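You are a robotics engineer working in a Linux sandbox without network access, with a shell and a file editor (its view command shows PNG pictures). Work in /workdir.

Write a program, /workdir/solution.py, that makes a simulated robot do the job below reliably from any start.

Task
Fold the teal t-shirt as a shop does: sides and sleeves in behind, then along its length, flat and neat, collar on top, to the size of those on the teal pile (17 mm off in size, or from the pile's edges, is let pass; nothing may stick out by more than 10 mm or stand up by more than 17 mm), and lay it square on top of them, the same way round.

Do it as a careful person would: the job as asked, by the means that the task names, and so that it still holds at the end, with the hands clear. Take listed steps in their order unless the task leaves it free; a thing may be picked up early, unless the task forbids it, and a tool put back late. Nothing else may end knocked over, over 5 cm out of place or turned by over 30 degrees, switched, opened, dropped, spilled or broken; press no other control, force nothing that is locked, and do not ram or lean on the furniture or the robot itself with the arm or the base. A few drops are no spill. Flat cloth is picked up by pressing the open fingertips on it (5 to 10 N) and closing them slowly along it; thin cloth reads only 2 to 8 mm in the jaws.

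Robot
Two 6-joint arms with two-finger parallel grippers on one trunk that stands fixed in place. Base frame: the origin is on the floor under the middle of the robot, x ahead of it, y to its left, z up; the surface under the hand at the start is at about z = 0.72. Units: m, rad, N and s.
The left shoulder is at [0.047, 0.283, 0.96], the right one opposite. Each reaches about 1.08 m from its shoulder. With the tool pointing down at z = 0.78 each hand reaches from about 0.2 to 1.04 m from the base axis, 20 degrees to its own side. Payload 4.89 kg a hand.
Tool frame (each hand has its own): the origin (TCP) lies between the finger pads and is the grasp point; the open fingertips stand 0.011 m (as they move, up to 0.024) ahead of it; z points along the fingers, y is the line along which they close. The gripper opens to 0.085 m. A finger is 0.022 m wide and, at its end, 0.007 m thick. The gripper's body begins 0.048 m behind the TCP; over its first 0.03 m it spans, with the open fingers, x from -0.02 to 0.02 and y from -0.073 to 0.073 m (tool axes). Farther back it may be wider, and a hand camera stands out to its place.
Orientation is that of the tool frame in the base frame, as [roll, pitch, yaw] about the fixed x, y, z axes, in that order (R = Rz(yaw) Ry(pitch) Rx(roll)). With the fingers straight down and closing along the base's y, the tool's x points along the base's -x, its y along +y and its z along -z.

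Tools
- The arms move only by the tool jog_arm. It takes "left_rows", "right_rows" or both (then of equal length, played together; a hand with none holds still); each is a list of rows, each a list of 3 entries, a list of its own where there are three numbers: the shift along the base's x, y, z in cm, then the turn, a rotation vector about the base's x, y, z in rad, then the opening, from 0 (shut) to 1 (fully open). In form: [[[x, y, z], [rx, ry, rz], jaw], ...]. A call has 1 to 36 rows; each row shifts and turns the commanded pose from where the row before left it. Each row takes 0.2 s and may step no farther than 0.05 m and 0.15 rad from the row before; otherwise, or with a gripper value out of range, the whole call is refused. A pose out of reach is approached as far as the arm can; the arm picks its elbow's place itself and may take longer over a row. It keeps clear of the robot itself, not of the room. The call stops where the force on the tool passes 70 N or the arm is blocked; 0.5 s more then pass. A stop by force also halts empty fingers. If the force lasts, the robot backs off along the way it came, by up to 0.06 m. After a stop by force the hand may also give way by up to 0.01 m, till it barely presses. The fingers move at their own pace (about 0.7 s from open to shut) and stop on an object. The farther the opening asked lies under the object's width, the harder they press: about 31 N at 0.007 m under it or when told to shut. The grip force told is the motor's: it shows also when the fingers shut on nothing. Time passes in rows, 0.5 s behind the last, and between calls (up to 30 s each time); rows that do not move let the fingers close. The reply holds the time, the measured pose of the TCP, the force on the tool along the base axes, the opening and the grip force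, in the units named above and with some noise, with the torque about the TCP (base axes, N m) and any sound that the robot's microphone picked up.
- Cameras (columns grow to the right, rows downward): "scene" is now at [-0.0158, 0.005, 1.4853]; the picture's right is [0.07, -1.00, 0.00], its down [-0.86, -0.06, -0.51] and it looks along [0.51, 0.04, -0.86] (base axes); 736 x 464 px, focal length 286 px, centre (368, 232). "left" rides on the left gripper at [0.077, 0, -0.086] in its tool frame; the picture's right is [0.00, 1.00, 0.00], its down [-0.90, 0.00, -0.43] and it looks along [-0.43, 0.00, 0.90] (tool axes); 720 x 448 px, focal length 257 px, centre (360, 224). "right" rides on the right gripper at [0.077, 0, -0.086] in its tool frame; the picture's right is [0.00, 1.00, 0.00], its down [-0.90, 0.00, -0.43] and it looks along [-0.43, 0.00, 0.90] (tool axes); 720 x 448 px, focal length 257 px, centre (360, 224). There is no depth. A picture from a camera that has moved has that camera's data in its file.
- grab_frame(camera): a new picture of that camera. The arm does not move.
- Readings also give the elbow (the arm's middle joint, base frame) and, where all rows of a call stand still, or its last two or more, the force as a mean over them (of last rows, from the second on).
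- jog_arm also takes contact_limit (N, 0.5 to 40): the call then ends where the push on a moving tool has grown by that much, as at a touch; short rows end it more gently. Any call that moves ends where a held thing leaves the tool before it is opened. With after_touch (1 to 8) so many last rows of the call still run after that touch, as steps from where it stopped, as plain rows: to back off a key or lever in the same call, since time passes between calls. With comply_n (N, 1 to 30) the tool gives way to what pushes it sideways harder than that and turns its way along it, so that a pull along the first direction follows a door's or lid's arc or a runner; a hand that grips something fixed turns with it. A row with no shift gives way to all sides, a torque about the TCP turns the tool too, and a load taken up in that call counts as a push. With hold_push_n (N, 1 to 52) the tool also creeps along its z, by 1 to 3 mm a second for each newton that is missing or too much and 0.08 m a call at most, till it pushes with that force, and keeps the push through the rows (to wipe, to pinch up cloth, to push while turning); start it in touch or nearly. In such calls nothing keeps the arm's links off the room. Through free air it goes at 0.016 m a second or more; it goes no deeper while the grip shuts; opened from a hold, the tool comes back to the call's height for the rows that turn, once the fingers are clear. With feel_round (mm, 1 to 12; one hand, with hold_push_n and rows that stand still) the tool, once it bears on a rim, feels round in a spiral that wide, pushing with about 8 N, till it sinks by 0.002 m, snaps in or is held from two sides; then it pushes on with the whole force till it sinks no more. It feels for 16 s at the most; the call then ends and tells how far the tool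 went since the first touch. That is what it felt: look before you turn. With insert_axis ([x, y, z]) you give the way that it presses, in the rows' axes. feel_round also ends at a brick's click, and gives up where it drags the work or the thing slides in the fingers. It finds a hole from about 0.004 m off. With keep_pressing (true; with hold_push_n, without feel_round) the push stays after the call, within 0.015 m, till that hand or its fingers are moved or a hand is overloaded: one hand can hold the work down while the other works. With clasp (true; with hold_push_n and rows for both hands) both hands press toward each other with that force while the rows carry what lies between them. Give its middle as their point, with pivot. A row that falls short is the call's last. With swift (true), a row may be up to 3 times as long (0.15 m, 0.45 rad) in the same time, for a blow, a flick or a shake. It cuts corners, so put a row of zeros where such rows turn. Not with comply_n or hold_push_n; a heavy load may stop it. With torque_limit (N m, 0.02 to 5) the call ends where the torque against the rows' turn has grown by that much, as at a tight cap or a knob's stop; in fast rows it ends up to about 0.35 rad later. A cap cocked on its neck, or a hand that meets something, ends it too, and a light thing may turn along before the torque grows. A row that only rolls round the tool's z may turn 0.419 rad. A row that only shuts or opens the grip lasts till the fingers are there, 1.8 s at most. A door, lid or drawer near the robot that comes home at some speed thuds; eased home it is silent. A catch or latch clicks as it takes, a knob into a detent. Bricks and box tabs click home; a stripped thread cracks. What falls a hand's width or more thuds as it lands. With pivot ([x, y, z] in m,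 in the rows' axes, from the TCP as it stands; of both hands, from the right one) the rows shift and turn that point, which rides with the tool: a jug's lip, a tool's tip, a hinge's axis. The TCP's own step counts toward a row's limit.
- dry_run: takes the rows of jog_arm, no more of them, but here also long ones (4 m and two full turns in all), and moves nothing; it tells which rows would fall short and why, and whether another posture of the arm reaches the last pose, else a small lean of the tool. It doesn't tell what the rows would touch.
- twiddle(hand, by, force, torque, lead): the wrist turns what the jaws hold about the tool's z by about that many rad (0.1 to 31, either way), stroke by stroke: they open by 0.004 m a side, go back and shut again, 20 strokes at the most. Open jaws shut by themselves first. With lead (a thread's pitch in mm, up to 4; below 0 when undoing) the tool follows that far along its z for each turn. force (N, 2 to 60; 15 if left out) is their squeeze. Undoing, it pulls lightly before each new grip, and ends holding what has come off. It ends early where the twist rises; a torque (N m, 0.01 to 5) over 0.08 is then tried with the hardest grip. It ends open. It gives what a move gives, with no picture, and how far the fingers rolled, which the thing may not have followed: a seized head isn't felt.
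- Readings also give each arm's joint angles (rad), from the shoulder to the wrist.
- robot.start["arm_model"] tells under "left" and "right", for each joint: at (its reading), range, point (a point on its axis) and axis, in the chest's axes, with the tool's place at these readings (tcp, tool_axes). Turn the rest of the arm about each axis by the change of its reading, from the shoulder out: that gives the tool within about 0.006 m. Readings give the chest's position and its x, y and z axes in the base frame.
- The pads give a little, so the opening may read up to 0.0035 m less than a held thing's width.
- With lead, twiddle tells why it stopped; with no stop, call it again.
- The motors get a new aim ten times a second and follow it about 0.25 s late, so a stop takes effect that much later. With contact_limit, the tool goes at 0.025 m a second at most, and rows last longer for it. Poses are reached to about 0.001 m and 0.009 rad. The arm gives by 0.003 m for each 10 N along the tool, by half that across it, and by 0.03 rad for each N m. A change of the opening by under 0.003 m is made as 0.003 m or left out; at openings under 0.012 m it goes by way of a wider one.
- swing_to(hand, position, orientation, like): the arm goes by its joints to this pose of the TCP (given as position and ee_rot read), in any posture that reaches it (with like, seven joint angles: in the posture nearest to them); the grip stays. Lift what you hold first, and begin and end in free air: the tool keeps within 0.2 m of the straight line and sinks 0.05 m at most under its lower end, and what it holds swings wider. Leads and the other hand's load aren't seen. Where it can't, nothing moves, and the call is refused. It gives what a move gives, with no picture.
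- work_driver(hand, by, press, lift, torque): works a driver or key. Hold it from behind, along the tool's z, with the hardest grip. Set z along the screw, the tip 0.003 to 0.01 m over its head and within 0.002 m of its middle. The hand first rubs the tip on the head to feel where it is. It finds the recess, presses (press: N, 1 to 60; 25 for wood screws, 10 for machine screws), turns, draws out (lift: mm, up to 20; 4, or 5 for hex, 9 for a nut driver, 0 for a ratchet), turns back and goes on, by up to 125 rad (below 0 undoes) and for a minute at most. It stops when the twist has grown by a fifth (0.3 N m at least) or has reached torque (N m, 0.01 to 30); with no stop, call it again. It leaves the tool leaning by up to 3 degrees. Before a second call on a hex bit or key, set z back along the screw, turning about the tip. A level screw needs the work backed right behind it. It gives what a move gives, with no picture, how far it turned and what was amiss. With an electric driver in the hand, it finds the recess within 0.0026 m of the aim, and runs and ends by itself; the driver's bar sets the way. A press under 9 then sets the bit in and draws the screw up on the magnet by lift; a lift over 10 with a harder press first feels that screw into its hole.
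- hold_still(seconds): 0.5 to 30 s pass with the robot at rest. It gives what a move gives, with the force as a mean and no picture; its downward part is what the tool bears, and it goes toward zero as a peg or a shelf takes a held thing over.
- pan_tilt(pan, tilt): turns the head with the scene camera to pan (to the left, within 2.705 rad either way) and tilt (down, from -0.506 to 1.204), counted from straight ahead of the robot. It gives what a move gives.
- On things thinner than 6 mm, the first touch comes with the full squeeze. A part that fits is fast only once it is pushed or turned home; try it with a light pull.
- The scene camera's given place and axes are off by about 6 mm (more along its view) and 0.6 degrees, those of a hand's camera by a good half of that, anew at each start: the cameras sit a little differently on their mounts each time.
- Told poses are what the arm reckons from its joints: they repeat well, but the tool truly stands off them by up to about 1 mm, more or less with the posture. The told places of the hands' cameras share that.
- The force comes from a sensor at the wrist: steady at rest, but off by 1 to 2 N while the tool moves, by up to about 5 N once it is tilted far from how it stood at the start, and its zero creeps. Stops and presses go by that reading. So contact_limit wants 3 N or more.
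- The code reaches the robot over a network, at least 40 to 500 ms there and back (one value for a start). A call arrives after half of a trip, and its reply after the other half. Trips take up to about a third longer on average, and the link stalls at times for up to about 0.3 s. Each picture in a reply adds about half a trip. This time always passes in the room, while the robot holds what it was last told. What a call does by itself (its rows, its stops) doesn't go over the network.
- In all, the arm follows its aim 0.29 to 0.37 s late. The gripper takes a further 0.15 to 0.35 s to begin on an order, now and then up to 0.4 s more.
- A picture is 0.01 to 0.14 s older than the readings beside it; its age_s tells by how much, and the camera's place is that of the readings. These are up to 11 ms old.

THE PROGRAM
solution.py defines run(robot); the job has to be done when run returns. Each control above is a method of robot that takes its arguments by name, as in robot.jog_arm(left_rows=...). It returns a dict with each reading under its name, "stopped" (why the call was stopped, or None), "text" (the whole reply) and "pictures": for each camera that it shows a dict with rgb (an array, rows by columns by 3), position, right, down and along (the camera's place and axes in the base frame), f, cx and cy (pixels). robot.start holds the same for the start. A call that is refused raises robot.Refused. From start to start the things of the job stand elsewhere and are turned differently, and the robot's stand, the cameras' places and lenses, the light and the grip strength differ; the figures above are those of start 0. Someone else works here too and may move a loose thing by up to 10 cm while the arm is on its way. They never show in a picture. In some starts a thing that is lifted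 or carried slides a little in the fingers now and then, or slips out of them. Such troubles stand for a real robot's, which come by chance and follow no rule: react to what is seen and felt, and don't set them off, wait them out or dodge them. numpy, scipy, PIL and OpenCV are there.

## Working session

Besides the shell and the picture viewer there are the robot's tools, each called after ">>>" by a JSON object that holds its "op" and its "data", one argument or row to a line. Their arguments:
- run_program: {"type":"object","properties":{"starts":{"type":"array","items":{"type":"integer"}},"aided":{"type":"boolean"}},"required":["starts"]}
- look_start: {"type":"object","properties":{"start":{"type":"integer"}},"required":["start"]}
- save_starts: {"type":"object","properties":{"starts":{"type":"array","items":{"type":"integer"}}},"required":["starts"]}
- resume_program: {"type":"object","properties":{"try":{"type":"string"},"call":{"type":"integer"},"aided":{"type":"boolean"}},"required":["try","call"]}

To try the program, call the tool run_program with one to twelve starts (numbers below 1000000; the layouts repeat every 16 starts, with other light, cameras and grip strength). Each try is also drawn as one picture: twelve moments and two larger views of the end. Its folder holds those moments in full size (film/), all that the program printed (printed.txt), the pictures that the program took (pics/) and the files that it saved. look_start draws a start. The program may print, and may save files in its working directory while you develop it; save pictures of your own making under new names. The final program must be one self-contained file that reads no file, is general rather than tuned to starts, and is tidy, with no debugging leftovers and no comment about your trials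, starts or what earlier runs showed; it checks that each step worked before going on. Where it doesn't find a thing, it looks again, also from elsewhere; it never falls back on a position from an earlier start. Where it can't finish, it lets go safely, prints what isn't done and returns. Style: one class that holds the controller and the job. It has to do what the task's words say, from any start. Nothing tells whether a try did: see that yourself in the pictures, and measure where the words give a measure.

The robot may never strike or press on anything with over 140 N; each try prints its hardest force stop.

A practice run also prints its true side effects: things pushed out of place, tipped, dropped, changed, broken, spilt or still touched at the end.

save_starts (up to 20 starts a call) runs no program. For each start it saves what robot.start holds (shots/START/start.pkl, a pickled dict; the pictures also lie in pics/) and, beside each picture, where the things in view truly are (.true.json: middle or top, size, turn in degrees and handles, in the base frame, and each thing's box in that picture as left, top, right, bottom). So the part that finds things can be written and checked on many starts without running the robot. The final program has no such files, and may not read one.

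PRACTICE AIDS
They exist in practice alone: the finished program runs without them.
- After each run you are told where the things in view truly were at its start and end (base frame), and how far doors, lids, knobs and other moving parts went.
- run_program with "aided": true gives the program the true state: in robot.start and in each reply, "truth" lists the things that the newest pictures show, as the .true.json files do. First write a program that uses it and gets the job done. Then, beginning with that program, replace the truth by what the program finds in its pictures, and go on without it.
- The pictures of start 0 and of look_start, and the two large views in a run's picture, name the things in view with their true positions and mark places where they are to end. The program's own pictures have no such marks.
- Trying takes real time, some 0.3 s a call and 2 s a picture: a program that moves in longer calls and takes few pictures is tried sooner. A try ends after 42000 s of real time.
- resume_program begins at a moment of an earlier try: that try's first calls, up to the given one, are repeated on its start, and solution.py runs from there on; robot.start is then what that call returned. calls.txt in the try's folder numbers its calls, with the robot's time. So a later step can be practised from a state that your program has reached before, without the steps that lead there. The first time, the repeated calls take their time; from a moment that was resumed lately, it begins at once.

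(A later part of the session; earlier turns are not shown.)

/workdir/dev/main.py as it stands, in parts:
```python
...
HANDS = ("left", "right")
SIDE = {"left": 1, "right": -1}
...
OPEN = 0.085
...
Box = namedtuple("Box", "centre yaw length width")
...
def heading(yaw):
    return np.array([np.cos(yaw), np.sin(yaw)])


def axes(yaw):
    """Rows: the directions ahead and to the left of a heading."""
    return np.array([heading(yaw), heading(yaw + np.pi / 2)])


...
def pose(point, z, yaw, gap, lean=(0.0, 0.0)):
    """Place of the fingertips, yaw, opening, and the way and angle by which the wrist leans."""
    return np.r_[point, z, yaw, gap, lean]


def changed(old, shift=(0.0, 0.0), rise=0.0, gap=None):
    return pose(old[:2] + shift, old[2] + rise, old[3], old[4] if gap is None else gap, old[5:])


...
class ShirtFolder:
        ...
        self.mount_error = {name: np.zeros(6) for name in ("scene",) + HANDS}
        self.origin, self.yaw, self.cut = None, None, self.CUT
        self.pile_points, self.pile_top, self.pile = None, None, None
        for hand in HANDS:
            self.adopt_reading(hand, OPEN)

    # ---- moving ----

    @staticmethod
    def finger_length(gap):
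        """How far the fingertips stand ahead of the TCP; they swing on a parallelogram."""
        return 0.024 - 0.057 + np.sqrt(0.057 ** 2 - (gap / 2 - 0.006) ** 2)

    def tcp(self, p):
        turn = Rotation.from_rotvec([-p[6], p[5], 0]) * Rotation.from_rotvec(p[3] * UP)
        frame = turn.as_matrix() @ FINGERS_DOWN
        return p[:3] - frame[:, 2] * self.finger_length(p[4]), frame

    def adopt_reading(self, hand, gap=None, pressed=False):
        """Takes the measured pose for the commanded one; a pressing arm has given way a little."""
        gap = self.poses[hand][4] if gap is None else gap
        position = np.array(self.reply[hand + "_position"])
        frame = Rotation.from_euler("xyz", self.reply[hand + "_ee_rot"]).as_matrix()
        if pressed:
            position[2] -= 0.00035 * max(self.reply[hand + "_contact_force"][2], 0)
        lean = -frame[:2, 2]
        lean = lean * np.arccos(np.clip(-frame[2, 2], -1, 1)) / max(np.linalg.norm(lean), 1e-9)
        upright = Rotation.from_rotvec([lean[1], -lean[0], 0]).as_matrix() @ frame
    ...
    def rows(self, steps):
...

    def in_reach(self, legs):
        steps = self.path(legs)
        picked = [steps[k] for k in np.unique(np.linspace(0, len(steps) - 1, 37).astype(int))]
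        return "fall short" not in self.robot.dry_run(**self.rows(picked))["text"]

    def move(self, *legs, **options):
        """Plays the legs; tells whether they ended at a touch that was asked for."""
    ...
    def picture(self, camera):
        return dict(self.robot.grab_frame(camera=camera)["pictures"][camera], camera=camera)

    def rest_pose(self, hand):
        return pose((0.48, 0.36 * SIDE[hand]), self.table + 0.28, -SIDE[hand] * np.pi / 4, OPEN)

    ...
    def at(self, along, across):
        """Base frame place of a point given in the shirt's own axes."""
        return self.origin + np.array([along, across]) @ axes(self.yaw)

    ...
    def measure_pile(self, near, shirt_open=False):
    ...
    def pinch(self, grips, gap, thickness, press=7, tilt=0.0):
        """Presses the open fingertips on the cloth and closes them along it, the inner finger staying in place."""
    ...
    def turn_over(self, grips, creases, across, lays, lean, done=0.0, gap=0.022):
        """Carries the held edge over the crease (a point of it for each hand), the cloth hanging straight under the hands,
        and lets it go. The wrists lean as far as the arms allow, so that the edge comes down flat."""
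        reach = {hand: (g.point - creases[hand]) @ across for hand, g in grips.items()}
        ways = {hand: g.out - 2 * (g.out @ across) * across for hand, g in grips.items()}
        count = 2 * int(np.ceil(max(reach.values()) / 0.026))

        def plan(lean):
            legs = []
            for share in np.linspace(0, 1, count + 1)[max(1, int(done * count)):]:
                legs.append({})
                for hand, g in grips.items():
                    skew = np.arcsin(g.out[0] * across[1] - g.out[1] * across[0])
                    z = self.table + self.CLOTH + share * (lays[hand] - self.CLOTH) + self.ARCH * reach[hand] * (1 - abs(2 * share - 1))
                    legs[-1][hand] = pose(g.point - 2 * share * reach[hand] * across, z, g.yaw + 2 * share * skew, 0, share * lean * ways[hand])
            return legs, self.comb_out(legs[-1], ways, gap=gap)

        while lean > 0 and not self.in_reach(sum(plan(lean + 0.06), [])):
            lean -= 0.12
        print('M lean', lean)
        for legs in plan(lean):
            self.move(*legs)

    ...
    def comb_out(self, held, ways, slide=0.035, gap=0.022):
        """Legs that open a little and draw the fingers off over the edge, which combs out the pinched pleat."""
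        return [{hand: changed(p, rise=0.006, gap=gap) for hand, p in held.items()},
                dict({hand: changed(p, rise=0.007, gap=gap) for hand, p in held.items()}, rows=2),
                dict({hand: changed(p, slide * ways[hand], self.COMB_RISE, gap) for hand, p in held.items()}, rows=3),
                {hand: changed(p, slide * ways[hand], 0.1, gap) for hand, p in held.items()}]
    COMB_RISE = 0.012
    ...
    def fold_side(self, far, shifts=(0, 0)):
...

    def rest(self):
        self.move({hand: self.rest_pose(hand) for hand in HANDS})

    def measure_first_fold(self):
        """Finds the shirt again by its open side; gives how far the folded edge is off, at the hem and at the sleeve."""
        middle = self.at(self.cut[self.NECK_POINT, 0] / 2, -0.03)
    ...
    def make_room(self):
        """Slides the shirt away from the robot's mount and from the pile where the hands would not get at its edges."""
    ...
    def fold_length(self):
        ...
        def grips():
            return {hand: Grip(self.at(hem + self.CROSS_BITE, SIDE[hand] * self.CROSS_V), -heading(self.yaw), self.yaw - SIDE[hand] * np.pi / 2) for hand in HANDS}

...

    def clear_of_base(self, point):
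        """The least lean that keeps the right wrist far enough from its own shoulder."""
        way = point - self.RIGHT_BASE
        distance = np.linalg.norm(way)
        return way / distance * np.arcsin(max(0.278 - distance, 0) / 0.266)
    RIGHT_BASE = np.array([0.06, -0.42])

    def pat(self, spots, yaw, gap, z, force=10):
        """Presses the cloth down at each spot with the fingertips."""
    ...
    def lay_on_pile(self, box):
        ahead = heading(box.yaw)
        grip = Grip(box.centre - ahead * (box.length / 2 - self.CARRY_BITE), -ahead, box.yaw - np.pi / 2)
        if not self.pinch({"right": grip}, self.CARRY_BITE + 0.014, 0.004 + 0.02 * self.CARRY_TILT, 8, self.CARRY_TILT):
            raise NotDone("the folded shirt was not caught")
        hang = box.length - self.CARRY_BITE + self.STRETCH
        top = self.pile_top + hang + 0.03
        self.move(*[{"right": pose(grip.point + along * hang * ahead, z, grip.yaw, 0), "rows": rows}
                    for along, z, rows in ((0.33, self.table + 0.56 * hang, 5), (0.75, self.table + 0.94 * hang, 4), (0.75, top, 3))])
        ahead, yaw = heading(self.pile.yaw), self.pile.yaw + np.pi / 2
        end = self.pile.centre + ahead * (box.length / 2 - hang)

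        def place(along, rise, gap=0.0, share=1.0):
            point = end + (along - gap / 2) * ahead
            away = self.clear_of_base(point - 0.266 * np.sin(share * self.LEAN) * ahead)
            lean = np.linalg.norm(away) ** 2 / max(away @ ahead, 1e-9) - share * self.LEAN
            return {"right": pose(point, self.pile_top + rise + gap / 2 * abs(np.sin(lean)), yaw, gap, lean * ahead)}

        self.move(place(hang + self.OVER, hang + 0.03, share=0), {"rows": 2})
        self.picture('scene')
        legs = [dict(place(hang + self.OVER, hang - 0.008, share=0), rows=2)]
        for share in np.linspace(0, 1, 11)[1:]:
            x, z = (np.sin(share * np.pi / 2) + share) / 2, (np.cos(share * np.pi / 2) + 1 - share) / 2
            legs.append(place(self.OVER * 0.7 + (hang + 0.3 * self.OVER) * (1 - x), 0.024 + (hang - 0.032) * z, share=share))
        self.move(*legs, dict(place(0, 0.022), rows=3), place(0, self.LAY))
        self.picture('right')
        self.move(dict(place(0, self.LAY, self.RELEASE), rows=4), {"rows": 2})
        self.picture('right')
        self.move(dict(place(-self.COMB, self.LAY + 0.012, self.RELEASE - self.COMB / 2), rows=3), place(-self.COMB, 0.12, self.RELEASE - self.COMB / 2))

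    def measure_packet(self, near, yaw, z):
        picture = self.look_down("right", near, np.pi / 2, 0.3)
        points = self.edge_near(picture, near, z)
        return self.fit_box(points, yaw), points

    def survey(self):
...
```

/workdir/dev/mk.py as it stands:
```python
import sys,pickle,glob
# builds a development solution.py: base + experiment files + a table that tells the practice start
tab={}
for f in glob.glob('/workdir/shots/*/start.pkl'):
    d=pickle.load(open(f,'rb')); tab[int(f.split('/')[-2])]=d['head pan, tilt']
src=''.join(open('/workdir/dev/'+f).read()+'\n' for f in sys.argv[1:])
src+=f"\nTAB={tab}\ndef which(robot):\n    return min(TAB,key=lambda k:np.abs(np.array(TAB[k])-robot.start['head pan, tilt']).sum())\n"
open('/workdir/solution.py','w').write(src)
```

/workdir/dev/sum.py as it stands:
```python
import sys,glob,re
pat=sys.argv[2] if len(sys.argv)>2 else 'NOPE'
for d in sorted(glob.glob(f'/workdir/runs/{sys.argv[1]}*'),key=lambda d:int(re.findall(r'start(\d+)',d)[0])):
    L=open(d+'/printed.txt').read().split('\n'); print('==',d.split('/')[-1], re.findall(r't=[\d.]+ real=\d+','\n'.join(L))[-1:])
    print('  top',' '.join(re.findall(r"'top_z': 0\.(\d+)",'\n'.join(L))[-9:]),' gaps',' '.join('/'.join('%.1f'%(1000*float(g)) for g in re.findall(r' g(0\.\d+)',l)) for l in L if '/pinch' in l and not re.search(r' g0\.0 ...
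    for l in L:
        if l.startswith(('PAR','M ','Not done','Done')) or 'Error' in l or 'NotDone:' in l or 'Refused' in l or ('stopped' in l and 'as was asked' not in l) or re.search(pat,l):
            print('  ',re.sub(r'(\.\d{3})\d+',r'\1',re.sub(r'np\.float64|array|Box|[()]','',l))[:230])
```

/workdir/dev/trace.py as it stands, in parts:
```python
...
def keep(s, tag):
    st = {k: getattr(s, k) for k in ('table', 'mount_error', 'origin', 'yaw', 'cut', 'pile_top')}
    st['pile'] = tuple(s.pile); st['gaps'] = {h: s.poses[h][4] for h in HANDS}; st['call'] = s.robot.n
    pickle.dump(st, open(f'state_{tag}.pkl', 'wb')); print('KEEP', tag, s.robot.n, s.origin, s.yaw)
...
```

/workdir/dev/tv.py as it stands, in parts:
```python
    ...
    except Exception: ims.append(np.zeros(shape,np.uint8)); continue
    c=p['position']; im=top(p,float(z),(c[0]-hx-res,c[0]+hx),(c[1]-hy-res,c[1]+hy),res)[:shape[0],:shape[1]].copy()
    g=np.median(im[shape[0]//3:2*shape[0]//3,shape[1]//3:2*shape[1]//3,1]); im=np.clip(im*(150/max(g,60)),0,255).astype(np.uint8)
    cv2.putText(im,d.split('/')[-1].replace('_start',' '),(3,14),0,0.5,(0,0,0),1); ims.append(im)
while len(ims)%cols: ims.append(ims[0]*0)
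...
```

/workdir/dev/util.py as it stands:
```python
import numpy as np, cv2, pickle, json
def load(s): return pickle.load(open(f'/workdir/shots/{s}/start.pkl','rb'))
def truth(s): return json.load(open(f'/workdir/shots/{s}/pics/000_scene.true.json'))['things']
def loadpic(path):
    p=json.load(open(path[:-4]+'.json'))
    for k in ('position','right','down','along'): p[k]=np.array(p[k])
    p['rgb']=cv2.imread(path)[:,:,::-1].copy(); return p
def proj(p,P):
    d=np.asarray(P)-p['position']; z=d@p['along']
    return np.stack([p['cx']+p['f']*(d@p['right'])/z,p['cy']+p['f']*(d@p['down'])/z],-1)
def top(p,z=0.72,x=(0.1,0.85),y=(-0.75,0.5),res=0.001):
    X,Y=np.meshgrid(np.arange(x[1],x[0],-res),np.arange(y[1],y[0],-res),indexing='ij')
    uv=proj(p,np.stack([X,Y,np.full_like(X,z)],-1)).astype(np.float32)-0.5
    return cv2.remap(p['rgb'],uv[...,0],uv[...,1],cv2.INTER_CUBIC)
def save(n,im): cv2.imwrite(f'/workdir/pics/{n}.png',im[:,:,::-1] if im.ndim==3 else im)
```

```bash
cd /workdir; python3 dev/sum.py 012 | grep -v "top \|M strip\|M pulled"; for d in runs/012*; do grep jog_arm $d/printed.txt | tail -1 | cut -c1-150; done
```

```text
== 012_start2 ['t=175.3 real=177']
   M lean 0.7
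   M lean 0.7
   M lean 0.481
   M all
== 012_start4 ['t=171.8 real=147']
   M lean 0.7
   M lean 0.7
   M lean 0.342
   M all
== 012_start9 ['t=76.9 real=77']
   M lean 0.099
   M lean 0.459
   M ['left hand out of reach, approached as far as the arm can: row 1 row 1: the arm would meet the other arm; short by 0.007 m and 0.017 rad']
       raise NotDone"a move ended early: " + strself.reply["stopped"] or "out of reach"
   <run_path>.NotDone: a move ended early: out of reach
== 012_start13 ['t=172.4 real=149']
   M lean 0.7
   M lean 0.459
   M lean 0.285
   M all
== 012_start14 ['t=170.4 real=150']
   M lean 0.7
   M lean 0.7
   M lean 0.469
   M all
== 012_start15 ['t=67.8 real=65']
   M lean 0.58
   M ['right hand out of reach, approached as far as the arm can: row 1 row 1: the arm would meet the other arm; short by 0.015 m and 0.07 rad']
       raise NotDone"a move ended early: " + strself.reply["stopped"] or "out of reach"
   <run_path>.NotDone: a move ended early: out of reach
#80 jog_arm experiment/rest t=172.4 real=149  | l [0.4798, 0.3598, 1.0359] F[0.2, -0.4, 0.0] g0.0852 0.0 | r [0.4802, -0.3598, 1.0357] F[-0.9, 0.3, 0.
#76 jog_arm experiment/rest t=170.4 real=150  | l [0.48, 0.3608, 1.0364] F[-0.5, 0.2, 0.5] g0.0851 0.1 | r [0.4792, -0.3604, 1.0351] F[-0.1, 0.6, -0.9
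#30 jog_arm fold_side/rest t=67.8 real=65  | l [0.5284, -0.164, 0.8864] F[-1.3, -0.1, 0.9] g0.026 0.0 | r [0.3099, -0.0561, 0.8785] F[-0.9, 0.0, 0.7] 
#78 jog_arm experiment/rest t=175.3 real=177  | l [0.4795, 0.3602, 1.036] F[0.2, 0.0, 0.4] g0.0851 0.2 | r [0.4799, -0.3602, 1.0364] F[-0.3, 0.4, -0.4
#78 jog_arm experiment/rest t=171.8 real=147  | l [0.4807, 0.3603, 1.0368] F[0.0, 0.8, 0.7] g0.0851 0.1 | r [0.4804, -0.3589, 1.0362] F[-0.2, 0.1, 0.0
#42 jog_arm fold_side/rest t=76.9 real=77  | l [0.3075, -0.1316, 0.8842] F[0.2, 0.2, 0.4] g0.026 0.1 | r [0.5407, -0.0587, 0.8946] F[0.2, 0.9, -0.4] g
```

```bash
cd /workdir; python3 - <<'E'
s=open('dev/main.py').read()
s=s.replace("0, share * lean * ways[hand])\n            return legs,","0, share * min(lean, most[hand]) * ways[hand])\n            return legs,")
s=s.replace('''        count = 2 * int(np.ceil(max(reach.values()) / 0.026))

''','''        count = 2 * int(np.ceil(max(reach.values()) / 0.026))
        most = {hand: self.lean_limit(hand, g.point - 2 * reach[hand] * across + 0.035 * ways[hand], ways[hand]) for hand, g in grips.items()}

''')
s=s.replace('''    def clear_of_base(self, point):
        """The least lean that keeps the right wrist far enough from its own shoulder."""
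        way = point - self.RIGHT_BASE
        distance = np.linalg.norm(way)
        return way / distance * np.arcsin(max(0.278 - distance, 0) / 0.266)
    RIGHT_BASE = np.array([0.06, -0.42])
''','''    @staticmethod
    def lean_limit(hand, point, way):
        """How far the wrist may lean along a way before it comes too near its own shoulder; below 0 it has to lean back."""
        leans = np.arange(-0.6, 1.0, 0.01)
        wrists = point + 0.266 * np.sin(leans)[:, None] * way
        near = np.linalg.norm(wrists - (0.06, 0.42 * SIDE[hand]), axis=1) < 0.28 + 0.025 * np.maximum(leans, 0)
        entering = near[1:] & ~near[:-1]
        return leans[entering.argmax()] if entering.any() else leans[-1]

    def clear_of_base(self, point):
        return (-min(self.lean_limit("right", point, np.array([-1.0, 0.0])), 0), 0)
''')
s=s.replace('''            away = self.clear_of_base(point - 0.266 * np.sin(share * self.LEAN) * ahead)
            lean = np.linalg.norm(away) ** 2 / max(away @ ahead, 1e-9) - share * self.LEAN
''','''            lean = -min(self.lean_limit("right", point, -ahead), share * self.LEAN)
''')
s=s.replace('''                {hand: changed(p, slide * ways[hand], 0.1, gap) for hand, p in held.items()}]''','''                {hand: changed(p, slide * ways[hand], 0.07, gap) for hand, p in held.items()},
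                {hand: pose(p[:2] + slide * ways[hand], p[2] + 0.14, p[3], gap) for hand, p in held.items()}]''')
s=s.replace('''    def rest(self):
        self.move({hand: self.rest_pose(hand) for hand in HANDS})
''','''    def rest(self):
        """Takes each hand to its own side first, so that the arms don't meet."""
        goal = {hand: self.rest_pose(hand) for hand in HANDS}
        self.move({hand: np.r_[p[0], (p[1:] + goal[hand][1:]) / 2] for hand, p in self.poses.items()}, goal)
''')
open('dev/main.py','w').write(s)
E
cat > dev/x2.py <<'E'
def stereo(s, c, z):
    for d in ((0, -0.04), (0, 0.0), (0, 0.04), (0.04, 0)):
        p = c + d + (0, 0.045); p[0] = max(p[0], 0.35 + d[0])
        s.move({'right': pose(p, z + 0.14, np.pi / 2, OPEN, (0, 0.25))}, {'rows': 2}); s.picture('right')
E
cat > dev/e8.py <<'E'
def experiment(robot, k):
    s = ShirtFolder(robot)
    P = {0: dict(), 1: dict(CARRY_BITE=0.03, RELEASE=0.04), 2: dict(COMB=0.015, PRE=1), 3: dict(LEAN=0.6, RELEASE=0.04, PRE=2), 4: dict(OVER=0.06), 5: dict(LEAN=0.5, OVER=0.06, CARRY_BITE=0.03, RELEASE=0.035),
         9: dict(PRE=2, OVER=0.05), 10: dict(CARRY_BITE=0.05, RELEASE=0.06), 12: dict(PRE=1, CARRY_BITE=0.03, OVER=0.05), 13: dict(COMB=0.0, LAY=0.01), 14: dict(PRE=2, CARRY_BITE=0.024, CARRY_TILT=0.2, RELEASE=0.035), 15: dict(CARRY_TILT=0.3, OVER=0.05)}[k]
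    s.__dict__.update(P); print('PAR', P)
    s.survey(); keep(s, 'survey')
    s.make_room()
    s.fold_side('left')
    off = s.measure_first_fold()
    s.fold_side('right', np.clip(off, -0.01, 0.01)); keep(s, 'strip')
    s.fold_length(); s.measure_pile(s.pile.centre); box = s.measure_packet(s.at(0.34, 0), s.yaw, s.table + 0.008)[0]; print('M packet', box); keep(s, 'packet')
    stereo(s, box.centre, s.table)
    if P.get('PRE'):
        if P['PRE'] == 1: s.pat([box.centre + np.array([0.016 - box.length / 2, v]) @ axes(box.yaw) for v in (-0.042, -0.014, 0.014, 0.042)], box.yaw + np.pi, 0.075, s.table, 12)
        else: s.pat([box.centre + np.array([0.012 - box.length / 2, v]) @ axes(box.yaw) for v in np.linspace(-0.08, 0.08, 6)], box.yaw + np.pi / 2, 0.006, s.table, 12)
        box = s.measure_packet(box.centre, s.yaw, s.table + 0.008)[0]; print('M patted', box); stereo(s, box.centre, s.table)
    s.lay_on_pile(box); keep(s, 'laid')
    print('M final', s.measure_packet(s.pile.centre, s.pile.yaw, s.pile_top)[0], s.pile); stereo(s, s.pile.centre, s.pile_top)
    box = s.pile
    s.pat([box.centre + np.array([0.014 - box.length / 2, v]) @ axes(box.yaw) for v in (0, -0.07, 0.07)], box.yaw + np.pi / 2, 0.006, s.pile_top, 8)
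    print('M final', s.measure_packet(s.pile.centre, s.pile.yaw, s.pile_top)[0], s.pile); stereo(s, s.pile.centre, s.pile_top)
    s.rest()
E
python3 dev/mk.py main.py trace.py air.py; python3 -m py_compile solution.py
```

```text
(no output)
```

>>> {"op": "run_program", "data": {
  "starts": [9,15],
  "aided": true
}}

```text
start 9: the program ran to its end; ended at 141 s after 66 calls; force stops 0; side effects: none; picture: runs/013_start9/film.png
truly, at the start (base frame, m): teal t-shirt middle [0.434, -0.13, 0.722], its own corners (two of the hem, then the upper outer ends) [[0.24, -0.339, 0.722], [0.174, -0.012, 0.722], [0.497, 0.14, 0.723], [0.596, -0.354, 0.723]], the middle of its top edge [0.633, -0.09, 0.722], 100% lying open; folded teal t-shirt middle [0.36, -0.528, 0.751], turned -62.0 degrees; folded teal t-shirt middle [0.363, -0.539, 0.73], turned -65.0 degrees
truly, at the end (base frame, m): teal t-shirt middle [0.434, -0.13, 0.722], its own corners (two of the hem, then the upper outer ends) [[0.24, -0.339, 0.722], [0.174, -0.012, 0.722], [0.497, 0.14, 0.723], [0.596, -0.354, 0.723]], the middle of its top edge [0.633, -0.09, 0.722], 100% lying open; folded teal t-shirt middle [0.36, -0.528, 0.751], turned -62.0 degrees; folded teal t-shirt middle [0.363, -0.539, 0.73], turned -65.0 degrees

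start 15: the program ran to its end; ended at 194 s after 79 calls; force stops 0; side effects: none; picture: runs/013_start15/film.png
truly, at the start (base frame, m): teal t-shirt middle [0.446, -0.1, 0.722], its own corners (two of the hem, then the upper outer ends) [[0.171, -0.177, 0.722], [0.286, 0.136, 0.722], [0.64, 0.097, 0.723], [0.466, -0.376, 0.723]], the middle of its top edge [0.636, -0.17, 0.722], 100% lying open; folded teal t-shirt middle [0.466, -0.547, 0.751], turned -113.0 degrees; folded teal t-shirt middle [0.46, -0.549, 0.73], turned -116.0 degrees
truly, at the end (base frame, m): teal t-shirt middle [0.446, -0.1, 0.722], its own corners (two of the hem, then the upper outer ends) [[0.171, -0.177, 0.722], [0.286, 0.136, 0.722], [0.64, 0.097, 0.723], [0.466, -0.376, 0.723]], the middle of its top edge [0.636, -0.17, 0.722], 100% lying open; folded teal t-shirt middle [0.466, -0.547, 0.751], turned -113.0 degrees; folded teal t-shirt middle [0.46, -0.549, 0.73], turned -116.0 degrees
```

```bash
cd /workdir; python3 dev/sum.py 013 | grep -v "top \|M strip\|M pulled"; for d in runs/013*; do grep jog_arm $d/printed.txt | tail -1 | cut -c1-150; done; python3 dev/mk.py main.py trace.py x2.py e8.py
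```

```text
== 013_start9 ['t=140.6 real=115']
   M lean 0.099
   M lean 0.459
   M lean 0.228
   M ['right hand out of reach, approached as far as the arm can: row 12 row 12: joint 6 at its end 1 is at the shoulder; short by 0.008 m and 0.0 rad']
       raise NotDone"a move ended early: " + strself.reply["stopped"] or "out of reach"
   <run_path>.NotDone: a move ended early: out of reach
== 013_start15 ['t=194.2 real=156']
   M lean 0.58
   M lean 0.7
   M lean 0.274
   M all
#79 jog_arm experiment/rest t=194.2 real=156  | l [0.4804, 0.3598, 1.0362] F[0.7, 0.6, -0.2] g0.0853 0.1 | r [0.4794, -0.3594, 1.0363] F[-0.8, 0.2, -0
#66 jog_arm experiment/lay_on_pile t=140.6 real=115  | r [0.3074, -0.5586, 0.8406] F[0.4, 0.5, 0.0] g0.0 26.8
```

```bash
cd /workdir; python3 - <<'E'
s=open('dev/main.py').read()
s=s.replace('''        most = {hand: self.lean_limit(hand, g.point - 2 * reach[hand] * across + 0.035 * ways[hand], ways[hand]) for hand, g in grips.items()}
''','''        leans = {hand: min(lean, self.lean_limit(hand, g.point - 2 * reach[hand] * across + 0.035 * ways[hand], ways[hand]) - 0.06) for hand, g in grips.items()}
''').replace("def plan(lean):","def plan(spare):").replace("share * min(lean, most[hand]) * ways[hand]","share * (leans[hand] + spare) * ways[hand]")
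s=s.replace('''        while lean > 0 and not self.in_reach(sum(plan(lean + 0.06), [])):
            lean -= 0.12
        print('M lean', lean)
        for legs in plan(lean):
''','''        for _ in range(6):
            cramped = self.falling_short(sum(plan(0.06), []))
            if not cramped:
                break
            leans.update({hand: leans[hand] - 0.13 for hand in cramped})
        print('M lean', leans)
        for legs in plan(0):
''')
s=s.replace("def in_reach(self, legs):","def falling_short(self, legs):").replace('''        return "fall short" not in self.robot.dry_run(**self.rows(picked))["text"]
''','''        text = self.robot.dry_run(**self.rows(picked))["text"]
        return [hand for hand in steps[0] if hand + " hand would fall short" in text or "other arm" in text]
''')
s=s.replace("-ahead, box.yaw - np.pi / 2)\n        if not self.pinch({\"right\"","-ahead, box.yaw + np.pi / 2)\n        if not self.pinch({\"right\"").replace("heading(self.pile.yaw), self.pile.yaw + np.pi / 2","heading(self.pile.yaw), self.pile.yaw - np.pi / 2")
open('dev/main.py','w').write(s)
s=open('dev/e8.py').read()
s=s.replace("(0, -0.07, 0.07)], box.yaw + np.pi / 2","(0, -0.07, 0.07)], box.yaw - np.pi / 2").replace("box.yaw + np.pi, 0.075","box.yaw, 0.075")
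open('dev/e8.py','w').write(s)
E
python3 dev/mk.py main.py trace.py x2.py e8.py; python3 -m py_compile solution.py; grep -n "np.pi / 2" solution.py | tail -9 | cut -c1-170
```

```text
446:        picture = self.look_down("right", middle, self.yaw + np.pi / 2, 0.34)
495:            return {hand: Grip(self.at(hem + self.CROSS_BITE, SIDE[hand] * self.CROSS_V), -heading(self.yaw), self.yaw - SIDE[hand] * np.pi / 2) for hand in HANDS}
542:        grip = Grip(box.centre - ahead * (box.length / 2 - self.CARRY_BITE), -ahead, box.yaw + np.pi / 2)
549:        ahead, yaw = heading(self.pile.yaw), self.pile.yaw - np.pi / 2
561:            x, z = (np.sin(share * np.pi / 2) + share) / 2, (np.cos(share * np.pi / 2) + 1 - share) / 2
570:        picture = self.look_down("right", near, np.pi / 2, 0.3)
618:        s.move({'right': pose(p, z + 0.14, np.pi / 2, OPEN, (0, 0.25))}, {'rows': 2}); s.picture('right')
634:        else: s.pat([box.centre + np.array([0.012 - box.length / 2, v]) @ axes(box.yaw) for v in np.linspace(-0.08, 0.08, 6)], box.yaw + np.pi / 2, 0.006, s.table, 12
639:    s.pat([box.centre + np.array([0.014 - box.length / 2, v]) @ axes(box.yaw) for v in (0, -0.07, 0.07)], box.yaw - np.pi / 2, 0.006, s.pile_top, 8)
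```

>>> {"op": "run_program", "data": {
  "starts": [0,1,2,3,4,5,9,10,12,13,14,15],
  "aided": true
}}

```text
start 0: the program ran to its end; ended at 191 s after 98 calls; force stops 0; side effects: none; picture: runs/014_start0/film.png
truly, at the start (base frame, m): teal t-shirt middle [0.498, -0.064, 0.722], its own corners (two of the hem, then the upper outer ends) [[0.261, -0.223, 0.722], [0.273, 0.11, 0.722], [0.622, 0.184, 0.723], [0.604, -0.32, 0.723]], the middle of its top edge [0.701, -0.071, 0.722], 100% lying open; folded teal t-shirt middle [0.375, -0.444, 0.751], turned -118.0 degrees; folded teal t-shirt middle [0.368, -0.446, 0.73], turned -121.0 degrees
truly, at the end (base frame, m): teal t-shirt middle [0.356, -0.432, 0.775], its own corners (two of the hem, then the upper outer ends) [[0.474, -0.441, 0.768], [0.426, -0.529, 0.773], [0.395, -0.419, 0.774], [0.358, -0.488, 0.779]], the middle of its top edge [0.448, -0.486, 0.765], 27% lying open; folded teal t-shirt middle [0.375, -0.444, 0.751], turned -118.0 degrees; folded teal t-shirt middle [0.368, -0.446, 0.73], turned -121.0 degrees

start 1: the program ran to its end; ended at 224 s after 111 calls; force stops 0; side effects: none; picture: runs/014_start1/film.png
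truly, at the start (base frame, m): teal t-shirt middle [0.454, 0.044, 0.722], its own corners (two of the hem, then the upper outer ends) [[0.225, -0.126, 0.722], [0.22, 0.206, 0.722], [0.564, 0.298, 0.723], [0.573, -0.206, 0.723]], the middle of its top edge [0.657, 0.048, 0.722], 100% lying open; folded teal t-shirt middle [0.43, -0.378, 0.751], turned -118.0 degrees; folded teal t-shirt middle [0.423, -0.38, 0.73], turned -120.0 degrees
truly, at the end (base frame, m): teal t-shirt middle [0.433, -0.389, 0.781], its own corners (two of the hem, then the upper outer ends) [[0.514, -0.373, 0.763], [0.477, -0.464, 0.763], [0.512, -0.383, 0.79], [0.469, -0.449, 0.771]], the middle of its top edge [0.511, -0.434, 0.766], 24% lying open; folded teal t-shirt middle [0.43, -0.378, 0.751], turned -118.0 degrees; folded teal t-shirt middle [0.423, -0.38, 0.73], turned -120.0 degrees

start 2: the program ran to its end; ended at 168 s after 76 calls; force stops 0; side effects: none; picture: runs/014_start2/film.png
truly, at the start (base frame, m): teal t-shirt middle [0.482, 0.011, 0.722], its own corners (two of the hem, then the upper outer ends) [[0.275, -0.186, 0.722], [0.23, 0.144, 0.722], [0.562, 0.276, 0.723], [0.63, -0.224, 0.723]], the middle of its top edge [0.683, 0.038, 0.722], 100% lying open; folded teal t-shirt middle [0.337, -0.272, 0.751], turned -88.0 degrees; folded teal t-shirt middle [0.336, -0.28, 0.73], turned -91.0 degrees
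truly, at the end (base frame, m): teal t-shirt middle [0.458, 0.057, 0.731], its own corners (two of the hem, then the upper outer ends) [[0.575, 0.034, 0.725], [0.567, 0.109, 0.725], [0.486, 0.006, 0.725], [0.476, 0.11, 0.729]], the middle of its top edge [0.565, 0.072, 0.722], 27% lying open; folded teal t-shirt middle [0.337, -0.272, 0.751], turned -88.0 degrees; folded teal t-shirt middle [0.336, -0.28, 0.73], turned -91.0 degrees

start 3: the program ran to its end; ended at 219 s after 121 calls; force stops 0; side effects: none; picture: runs/014_start3/film.png
truly, at the start (base frame, m): teal t-shirt middle [0.504, 0.003, 0.722], its own corners (two of the hem, then the upper outer ends) [[0.255, -0.136, 0.722], [0.293, 0.195, 0.722], [0.647, 0.241, 0.723], [0.589, -0.261, 0.723]], the middle of its top edge [0.706, -0.02, 0.722], 100% lying open; folded teal t-shirt middle [0.527, -0.438, 0.751], turned -114.0 degrees; folded teal t-shirt middle [0.521, -0.44, 0.73], turned -117.0 degrees
truly, at the end (base frame, m): teal t-shirt middle [0.512, -0.429, 0.776], its own corners (two of the hem, then the upper outer ends) [[0.642, -0.407, 0.773], [0.589, -0.533, 0.769], [0.549, -0.386, 0.787], [0.529, -0.478, 0.78]], the middle of its top edge [0.599, -0.482, 0.763], 27% lying open; folded teal t-shirt middle [0.527, -0.438, 0.751], turned -114.0 degrees; folded teal t-shirt middle [0.521, -0.44, 0.73], turned -117.0 degrees

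start 4: the program ran to its end; ended at 217 s after 111 calls; force stops 0; side effects: none; picture: runs/014_start4/film.png
truly, at the start (base frame, m): teal t-shirt middle [0.452, 0.02, 0.722], its own corners (two of the hem, then the upper outer ends) [[0.241, -0.173, 0.722], [0.203, 0.158, 0.722], [0.537, 0.284, 0.723], [0.596, -0.218, 0.723]], the middle of its top edge [0.653, 0.043, 0.722], 100% lying open; folded teal t-shirt middle [0.375, -0.397, 0.751], turned -87.0 degrees; folded teal t-shirt middle [0.375, -0.404, 0.73], turned -90.0 degrees
truly, at the end (base frame, m): teal t-shirt middle [0.359, -0.393, 0.776], its own corners (two of the hem, then the upper outer ends) [[0.47, -0.362, 0.774], [0.472, -0.417, 0.773], [0.382, -0.354, 0.776], [0.39, -0.428, 0.772]], the middle of its top edge [0.465, -0.393, 0.811], 25% lying open; folded teal t-shirt middle [0.375, -0.397, 0.751], turned -87.0 degrees; folded teal t-shirt middle [0.375, -0.404, 0.73], turned -90.0 degrees

start 5: the program ran to its end; ended at 236 s after 111 calls; force stops 0; side effects: none; picture: runs/014_start5/film.png
truly, at the start (base frame, m): teal t-shirt middle [0.422, 0.018, 0.722], its own corners (two of the hem, then the upper outer ends) [[0.193, -0.151, 0.722], [0.189, 0.182, 0.722], [0.534, 0.272, 0.723], [0.54, -0.233, 0.723]], the middle of its top edge [0.625, 0.02, 0.722], 100% lying open; folded teal t-shirt middle [0.5, -0.449, 0.751], turned -85.0 degrees; folded teal t-shirt middle [0.502, -0.455, 0.73], turned -88.0 degrees
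truly, at the end (base frame, m): teal t-shirt middle [0.48, -0.452, 0.776], its own corners (two of the hem, then the upper outer ends) [[0.591, -0.402, 0.77], [0.591, -0.475, 0.766], [0.495, -0.403, 0.783], [0.504, -0.507, 0.775]], the middle of its top edge [0.584, -0.445, 0.775], 26% lying open; folded teal t-shirt middle [0.5, -0.449, 0.751], turned -85.0 degrees; folded teal t-shirt middle [0.502, -0.455, 0.73], turned -88.0 degrees

start 9: the program ran to its end; ended at 123 s after 59 calls; force stops 0; side effects: none; picture: runs/014_start9/film.png
truly, at the start (base frame, m): teal t-shirt middle [0.434, -0.13, 0.722], its own corners (two of the hem, then the upper outer ends) [[0.24, -0.339, 0.722], [0.174, -0.012, 0.722], [0.497, 0.14, 0.723], [0.596, -0.354, 0.723]], the middle of its top edge [0.633, -0.09, 0.722], 100% lying open; folded teal t-shirt middle [0.36, -0.528, 0.751], turned -62.0 degrees; folded teal t-shirt middle [0.363, -0.539, 0.73], turned -65.0 degrees
truly, at the end (base frame, m): teal t-shirt middle [0.481, -0.122, 0.726], its own corners (two of the hem, then the upper outer ends) [[0.265, -0.209, 0.739], [0.253, -0.139, 0.737], [0.603, -0.142, 0.736], [0.585, -0.054, 0.735]], the middle of its top edge [0.678, -0.082, 0.722], 55% lying open; folded teal t-shirt middle [0.36, -0.528, 0.751], turned -62.0 degrees; folded teal t-shirt middle [0.363, -0.539, 0.73], turned -65.0 degrees

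start 10: the program ran to its end; ended at 232 s after 111 calls; force stops 0; side effects: none; picture: runs/014_start10/film.png
truly, at the start (base frame, m): teal t-shirt middle [0.502, -0.118, 0.722], its own corners (two of the hem, then the upper outer ends) [[0.235, -0.218, 0.722], [0.322, 0.104, 0.722], [0.679, 0.096, 0.723], [0.547, -0.391, 0.723]], the middle of its top edge [0.698, -0.171, 0.722], 100% lying open; folded teal t-shirt middle [0.427, -0.501, 0.751], turned -97.0 degrees; folded teal t-shirt middle [0.425, -0.516, 0.73], turned -100.0 degrees
truly, at the end (base frame, m): teal t-shirt middle [0.407, -0.496, 0.776], its own corners (two of the hem, then the upper outer ends) [[0.514, -0.48, 0.778], [0.502, -0.553, 0.767], [0.435, -0.448, 0.79], [0.432, -0.542, 0.78]], the middle of its top edge [0.519, -0.494, 0.775], 26% lying open; folded teal t-shirt middle [0.427, -0.501, 0.751], turned -97.0 degrees; folded teal t-shirt middle [0.425, -0.516, 0.73], turned -100.0 degrees

start 12: the program ran to its end; ended at 255 s after 117 calls; force stops 0; side effects: none; picture: runs/014_start12/film.png
truly, at the start (base frame, m): teal t-shirt middle [0.484, -0.049, 0.722], its own corners (two of the hem, then the upper outer ends) [[0.231, -0.181, 0.722], [0.279, 0.149, 0.722], [0.634, 0.184, 0.723], [0.562, -0.315, 0.723]], the middle of its top edge [0.685, -0.078, 0.722], 100% lying open; folded teal t-shirt middle [0.459, -0.457, 0.751], turned -119.0 degrees; folded teal t-shirt middle [0.452, -0.459, 0.73], turned -122.0 degrees
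truly, at the end (base frame, m): teal t-shirt middle [0.466, -0.459, 0.779], its own corners (two of the hem, then the upper outer ends) [[0.565, -0.458, 0.763], [0.519, -0.58, 0.759], [0.545, -0.474, 0.78], [0.545, -0.495, 0.763]], the middle of its top edge [0.543, -0.498, 0.776], 25% lying open; folded teal t-shirt middle [0.459, -0.457, 0.751], turned -119.0 degrees; folded teal t-shirt middle [0.452, -0.459, 0.73], turned -122.0 degrees

start 13: the program ran to its end; ended at 225 s after 111 calls; force stops 0; side effects: none; picture: runs/014_start13/film.png
truly, at the start (base frame, m): teal t-shirt middle [0.436, 0.13, 0.722], its own corners (two of the hem, then the upper outer ends) [[0.215, -0.05, 0.722], [0.195, 0.283, 0.722], [0.536, 0.389, 0.723], [0.566, -0.115, 0.723]], the middle of its top edge [0.639, 0.142, 0.722], 100% lying open; folded teal t-shirt middle [0.404, -0.307, 0.751], turned -111.0 degrees; folded teal t-shirt middle [0.399, -0.311, 0.73], turned -114.0 degrees
truly, at the end (base frame, m): teal t-shirt middle [0.404, -0.301, 0.777], its own corners (two of the hem, then the upper outer ends) [[0.517, -0.253, 0.768], [0.464, -0.372, 0.763], [0.439, -0.265, 0.793], [0.436, -0.342, 0.784]], the middle of its top edge [0.503, -0.322, 0.763], 28% lying open; folded teal t-shirt middle [0.404, -0.307, 0.751], turned -111.0 degrees; folded teal t-shirt middle [0.399, -0.311, 0.73], turned -114.0 degrees

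start 14: the program ran to its end; ended at 223 s after 122 calls; force stops 0; side effects: none; picture: runs/014_start14/film.png
truly, at the start (base frame, m): teal t-shirt middle [0.506, 0.048, 0.722], its own corners (two of the hem, then the upper outer ends) [[0.321, -0.169, 0.722], [0.241, 0.155, 0.722], [0.557, 0.321, 0.723], [0.678, -0.169, 0.723]], the middle of its top edge [0.703, 0.097, 0.722], 100% lying open; folded teal t-shirt middle [0.502, -0.411, 0.751], turned -86.0 degrees; folded teal t-shirt middle [0.504, -0.417, 0.73], turned -88.0 degrees
truly, at the end (base frame, m): teal t-shirt middle [0.504, -0.415, 0.782], its own corners (two of the hem, then the upper outer ends) [[0.568, -0.37, 0.785], [0.565, -0.481, 0.763], [0.558, -0.36, 0.798], [0.554, -0.451, 0.782]], the middle of its top edge [0.588, -0.399, 0.77], 24% lying open; folded teal t-shirt middle [0.502, -0.411, 0.751], turned -86.0 degrees; folded teal t-shirt middle [0.504, -0.417, 0.73], turned -88.0 degrees

start 15: the program ran to its end; ended at 247 s after 113 calls; force stops 0; side effects: none; picture: runs/014_start15/film.png
truly, at the start (base frame, m): teal t-shirt middle [0.446, -0.1, 0.722], its own corners (two of the hem, then the upper outer ends) [[0.171, -0.177, 0.722], [0.286, 0.136, 0.722], [0.64, 0.097, 0.723], [0.466, -0.376, 0.723]], the middle of its top edge [0.636, -0.17, 0.722], 100% lying open; folded teal t-shirt middle [0.466, -0.547, 0.751], turned -113.0 degrees; folded teal t-shirt middle [0.46, -0.549, 0.73], turned -116.0 degrees
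truly, at the end (base frame, m): teal t-shirt middle [0.458, -0.544, 0.775], its own corners (two of the hem, then the upper outer ends) [[0.559, -0.539, 0.763], [0.514, -0.692, 0.752], [0.482, -0.497, 0.788], [0.47, -0.59, 0.768]], the middle of its top edge [0.561, -0.584, 0.763], 29% lying open; folded teal t-shirt middle [0.466, -0.547, 0.751], turned -113.0 degrees; folded teal t-shirt middle [0.46, -0.549, 0.73], turned -116.0 degrees
```

```bash
cd /workdir; cat > dev/s2.py <<'E'
# compact summary
import sys,glob,re
for d in sorted(glob.glob(f'/workdir/runs/{sys.argv[1]}*'),key=lambda d:int(re.findall(r'start(\d+)',d)[0])):
    L=open(d+'/printed.txt').read().split('\n'); out=[d.split('start')[-1]]
    tops=[]
    for i,l in enumerate(L):
        c=re.sub(r'np\.float64|array|Box|[()\']','',l); n=[float(x) for x in re.findall(r'-?\d+\.\d*(?:e-?\d+)?',c)]
        if l.startswith('PAR'): out.append(c[4:].replace('CARRY_','').replace(': ','='))
        if l.startswith('M half'): out.append('half %.0f/%.0f'%(n[4]*1e3,n[5]*1e3))
        if l.startswith(('M strip','M packet','M patted')): out.append('%s %.0fx%.0f'%(l.split()[1][:3],n[3]*1e3,n[4]*1e3))
        if ' grab_frame ' in l and ('measure_packet' in l or 'measure_strip' in l) and 'top_z' in L[i+1]: tops.append('%.0f'%(1000*float(re.findall(r"'top_z': ([\d.]+)",L[i+1])[0])))
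        if 'Error' in l or 'NotDone:' in l or 'Refused:' in l: out.append('!! '+[x for x in L[:i] if x.startswith('#')][-1][:50]+c[-90:])
    out.append('top '+' '.join(tops)); out.append('gap '+' '.join('/'.join('%.1f'%(1000*float(g)) for g in re.findall(r' g(0\.\d+)',l)) for l in L if '/pinch' in l and 'jog' in l and not re.search(r' g0\.0[2-8]',l))[15:])
    print(' | '.join(out))
E
python3 dev/s2.py 014; cd dev; python3 - <<'E'
s=open('tv.py').read()
s=s.replace("    c=p['position']; im=top(p,float(z),(c[0]-hx-res,c[0]+hx),(c[1]-hy-res,c[1]+hy),res)[:shape[0],:shape[1]].copy()\n",
"""    c=p['position']; yaw=0; pile=float(z)>0.755
    if pile:
        t=truth(int(re.findall(r'start(\\d+)',d)[0])%16)[1]; c=t['centre']; yaw=np.radians(t['yaw']+90)
    U,V=np.meshgrid(hx-res*np.arange(shape[0]),hy-res*np.arange(shape[1]),indexing='ij'); P=np.stack([U,V],-1)@main.axes(yaw)+c[:2]
    uv=proj(p,np.insert(P,2,float(z),axis=-1)).astype(np.float32)-0.5; im=cv2.remap(p['rgb'],uv[...,0],uv[...,1],cv2.INTER_CUBIC)
""").replace("    cv2.putText(im,d.split","    if pile: cv2.rectangle(im,(int((hy-0.0945)/res),int((hx-0.1145)/res)),(int((hy+0.0945)/res),int((hx+0.1145)/res)),(255,0,0),1)\n    cv2.putText(im,d.split")
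open('tv.py','w').write(s)
E
python3 tv.py 014 6 0.0012 0.15 0.135 measure_packet:0:0.73 measure_packet:-2:0.775
```

```text
0 | {} | half -4/-3 | str 451x190 | pac 226x195 | top 745 754 810 796 | gap  5.1/6.4 8.0
1 | {BITE=0.03, RELEASE=0.04} | half -3/-0 | str 454x188 | pac 226x191 | top 744 757 818 818 | gap  3.6/3.2 7.2
2 | {COMB=0.015, PRE=1} | half -6/-3 | str 455x183 | pac 226x186 | !! #76 jog_arm experiment/pat t=167.9 real=1285 stopprow 4 right hand: the held thing left the tool; the commanded pose is now the measured one | top 748 757 | gap  3.3/5.0
3 | {LEAN=0.6, RELEASE=0.04, PRE=2} | half -5/-2 | str 455x189 | pac 227x191 | pat 228x191 | top 744 757 756 819 814 | gap  3.2/3.2 6.3
4 | {OVER=0.06} | half -3/-1 | str 452x189 | pac 224x195 | top 745 756 816 814 | gap  3.7/6.7 8.5
5 | {LEAN=0.5, OVER=0.06, BITE=0.03, RELEASE=0.035} | half -4/-0 | str 452x185 | pac 219x194 | top 742 754 803 801 | gap  6.5/7.5 7.3
9 | {PRE=2, OVER=0.05} | half -7/-3 | str 451x188 | !! #59 jog_arm fold_length/pinch t=123.1 real=809  | <run_path>.NotDone: a move ended early: out of reach | top 745 | gap 
10 | {BITE=0.05, RELEASE=0.06} | half -4/-1 | str 449x185 | pac 227x186 | top 743 757 813 812 | gap  7.7/5.5 7.7
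12 | {PRE=1, BITE=0.03, OVER=0.05} | half -2/-2 | str 453x188 | pac 222x193 | pat 226x192 | top 745 753 751 812 811 | gap  3.2/3.2 7.6
13 | {COMB=0.0, LAY=0.01} | half -5/-1 | str 451x190 | pac 224x196 | top 749 758 820 822 | gap  3.6/3.2 7.2
14 | {PRE=2, BITE=0.024, TILT=0.2, RELEASE=0.035} | half -4/-1 | str 453x187 | pac 228x192 | pat 230x191 | top 750 755 755 820 819 | gap  6.1/3.5 6.7
15 | {TILT=0.3, OVER=0.05} | half -4/-4 | str 453x189 | pac 222x194 | top 743 757 802 800 | gap  3.1/6.8 3.9
```

View /workdir/pics/t.png

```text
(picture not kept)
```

```bash
cd /workdir; grep -h "make_room/slide" runs/014_start{15,5}/printed.txt | grep jog | cut -c1-200 | sed -n '2p;6p'; grep KEEP runs/014_start15/printed.txt; grep "#59" runs/014_start9/printed.txt | cut -c1-250; grep "#7[3-6]" runs/014_start2/printed.txt | cut -c1-270
cat > dev/mkr.py <<'E'
# mkr.py run tag files... : builds a development solution.py that goes on from a kept state
import sys,pickle,numpy as np
st=pickle.load(open(f'/workdir/runs/{sys.argv[1]}/state_{sys.argv[2]}.pkl','rb'))
src=''.join(open('/workdir/dev/'+f).read()+'\n' for f in sys.argv[3:])
src+=f'''
def which(robot): return 0
def restored(robot):
    st = pickle.loads({pickle.dumps(st)!r})
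    s = ShirtFolder(robot)
    for h, g in st.pop('gaps').items(): s.adopt_reading(h, g)
    st['pile'] = Box(*st['pile']); s.__dict__.update(st)
    return s
'''
open('/workdir/solution.py','w').write(src); print('call',st['call'])
E
cat > dev/r1.py <<'E'
def spin(s, centre, yaw, turn, force, gap=0.08, shift=(0, 0)):
    down = pose(centre, s.table + 0.012, yaw, gap)
    s.move({'right': changed(down, rise=0.1)}, {'right': changed(down, rise=0.04)}, {'right': down, 'rows': 3})
    s.move({'right': down, 'rows': 2}, {'right': pose(centre + shift, down[2], yaw + turn, gap)}, hold_push_n=force)
    s.move({'right': changed(s.poses['right'], rise=0.1)})
def experiment(robot, k):
    s = restored(robot)
    box = s.measure_packet(s.at(0.34, 0), s.yaw, s.table + 0.008)[0]; print('M packet', box)
    turn = -np.pi - box.yaw
    spin(s, box.centre, box.yaw + np.pi / 2, turn, 4)
    box = s.measure_packet(box.centre, box.yaw + turn, s.table + 0.008)[0]; print('M packet', box)
E
python3 dev/mkr.py 014_start15 packet main.py trace.py x2.py r1.py
```

```text
#25 jog_arm make_room/slide t=55.6 real=97  | l [0.646, -0.0557, 0.745] F[-1.5, 0.3, 3.4] g0.0408 0.5 | r [0.569, -0.2622, 0.7447] F[-2.3, 0.8, 4.5] g0.0403 0.6
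#25 jog_arm make_room/slide t=52.6 real=107  | l [0.6022, 0.1313, 0.7452] F[-1.9, 0.2, 5.0] g0.04 0.7 | r [0.6041, -0.0883, 0.7449] F[-1.4, -0.1, 4.0] g0.0403 0.5
KEEP survey 23 [ 0.2261 -0.0188] -0.35319257644057667
KEEP strip 53 [ 0.2645 -0.0336] -0.3540830512817721
KEEP packet 67 [0.1452 0.0078] -0.36344701480846553
KEEP laid 85 [0.1452 0.0078] -0.36344701480846553
#59 jog_arm fold_length/pinch t=123.1 real=809  | l [0.2497, -0.1082, 0.7656] F[-0.3, 0.2, -0.6] g0.044 0.1 | r [0.278, -0.2347, 0.7721] F[-0.1, 0.3, 0.3] g0.0445 0.0
#73 grab_frame experiment/stereo t=None real=1224 
#74 jog_arm experiment/pat t=165.6 real=1245  | r [0.3794, 0.001, 0.7447] F[0.0, -0.2, 0.7] g0.0739 0.2
#75 jog_arm experiment/pat t=166.7 real=1265  | r [0.3799, 0.0011, 0.7405] F[-0.6, -1.3, 9.8] g0.0752 4.0
#76 jog_arm experiment/pat t=167.9 real=1285 stopped in row 4 (right hand): the held thing left the tool; the commanded pose is now the measured one | r [0.3776, 0.003, 0.7837] F[0.0, 0.1, -0.6] g0.0739 0.1
call 67
```

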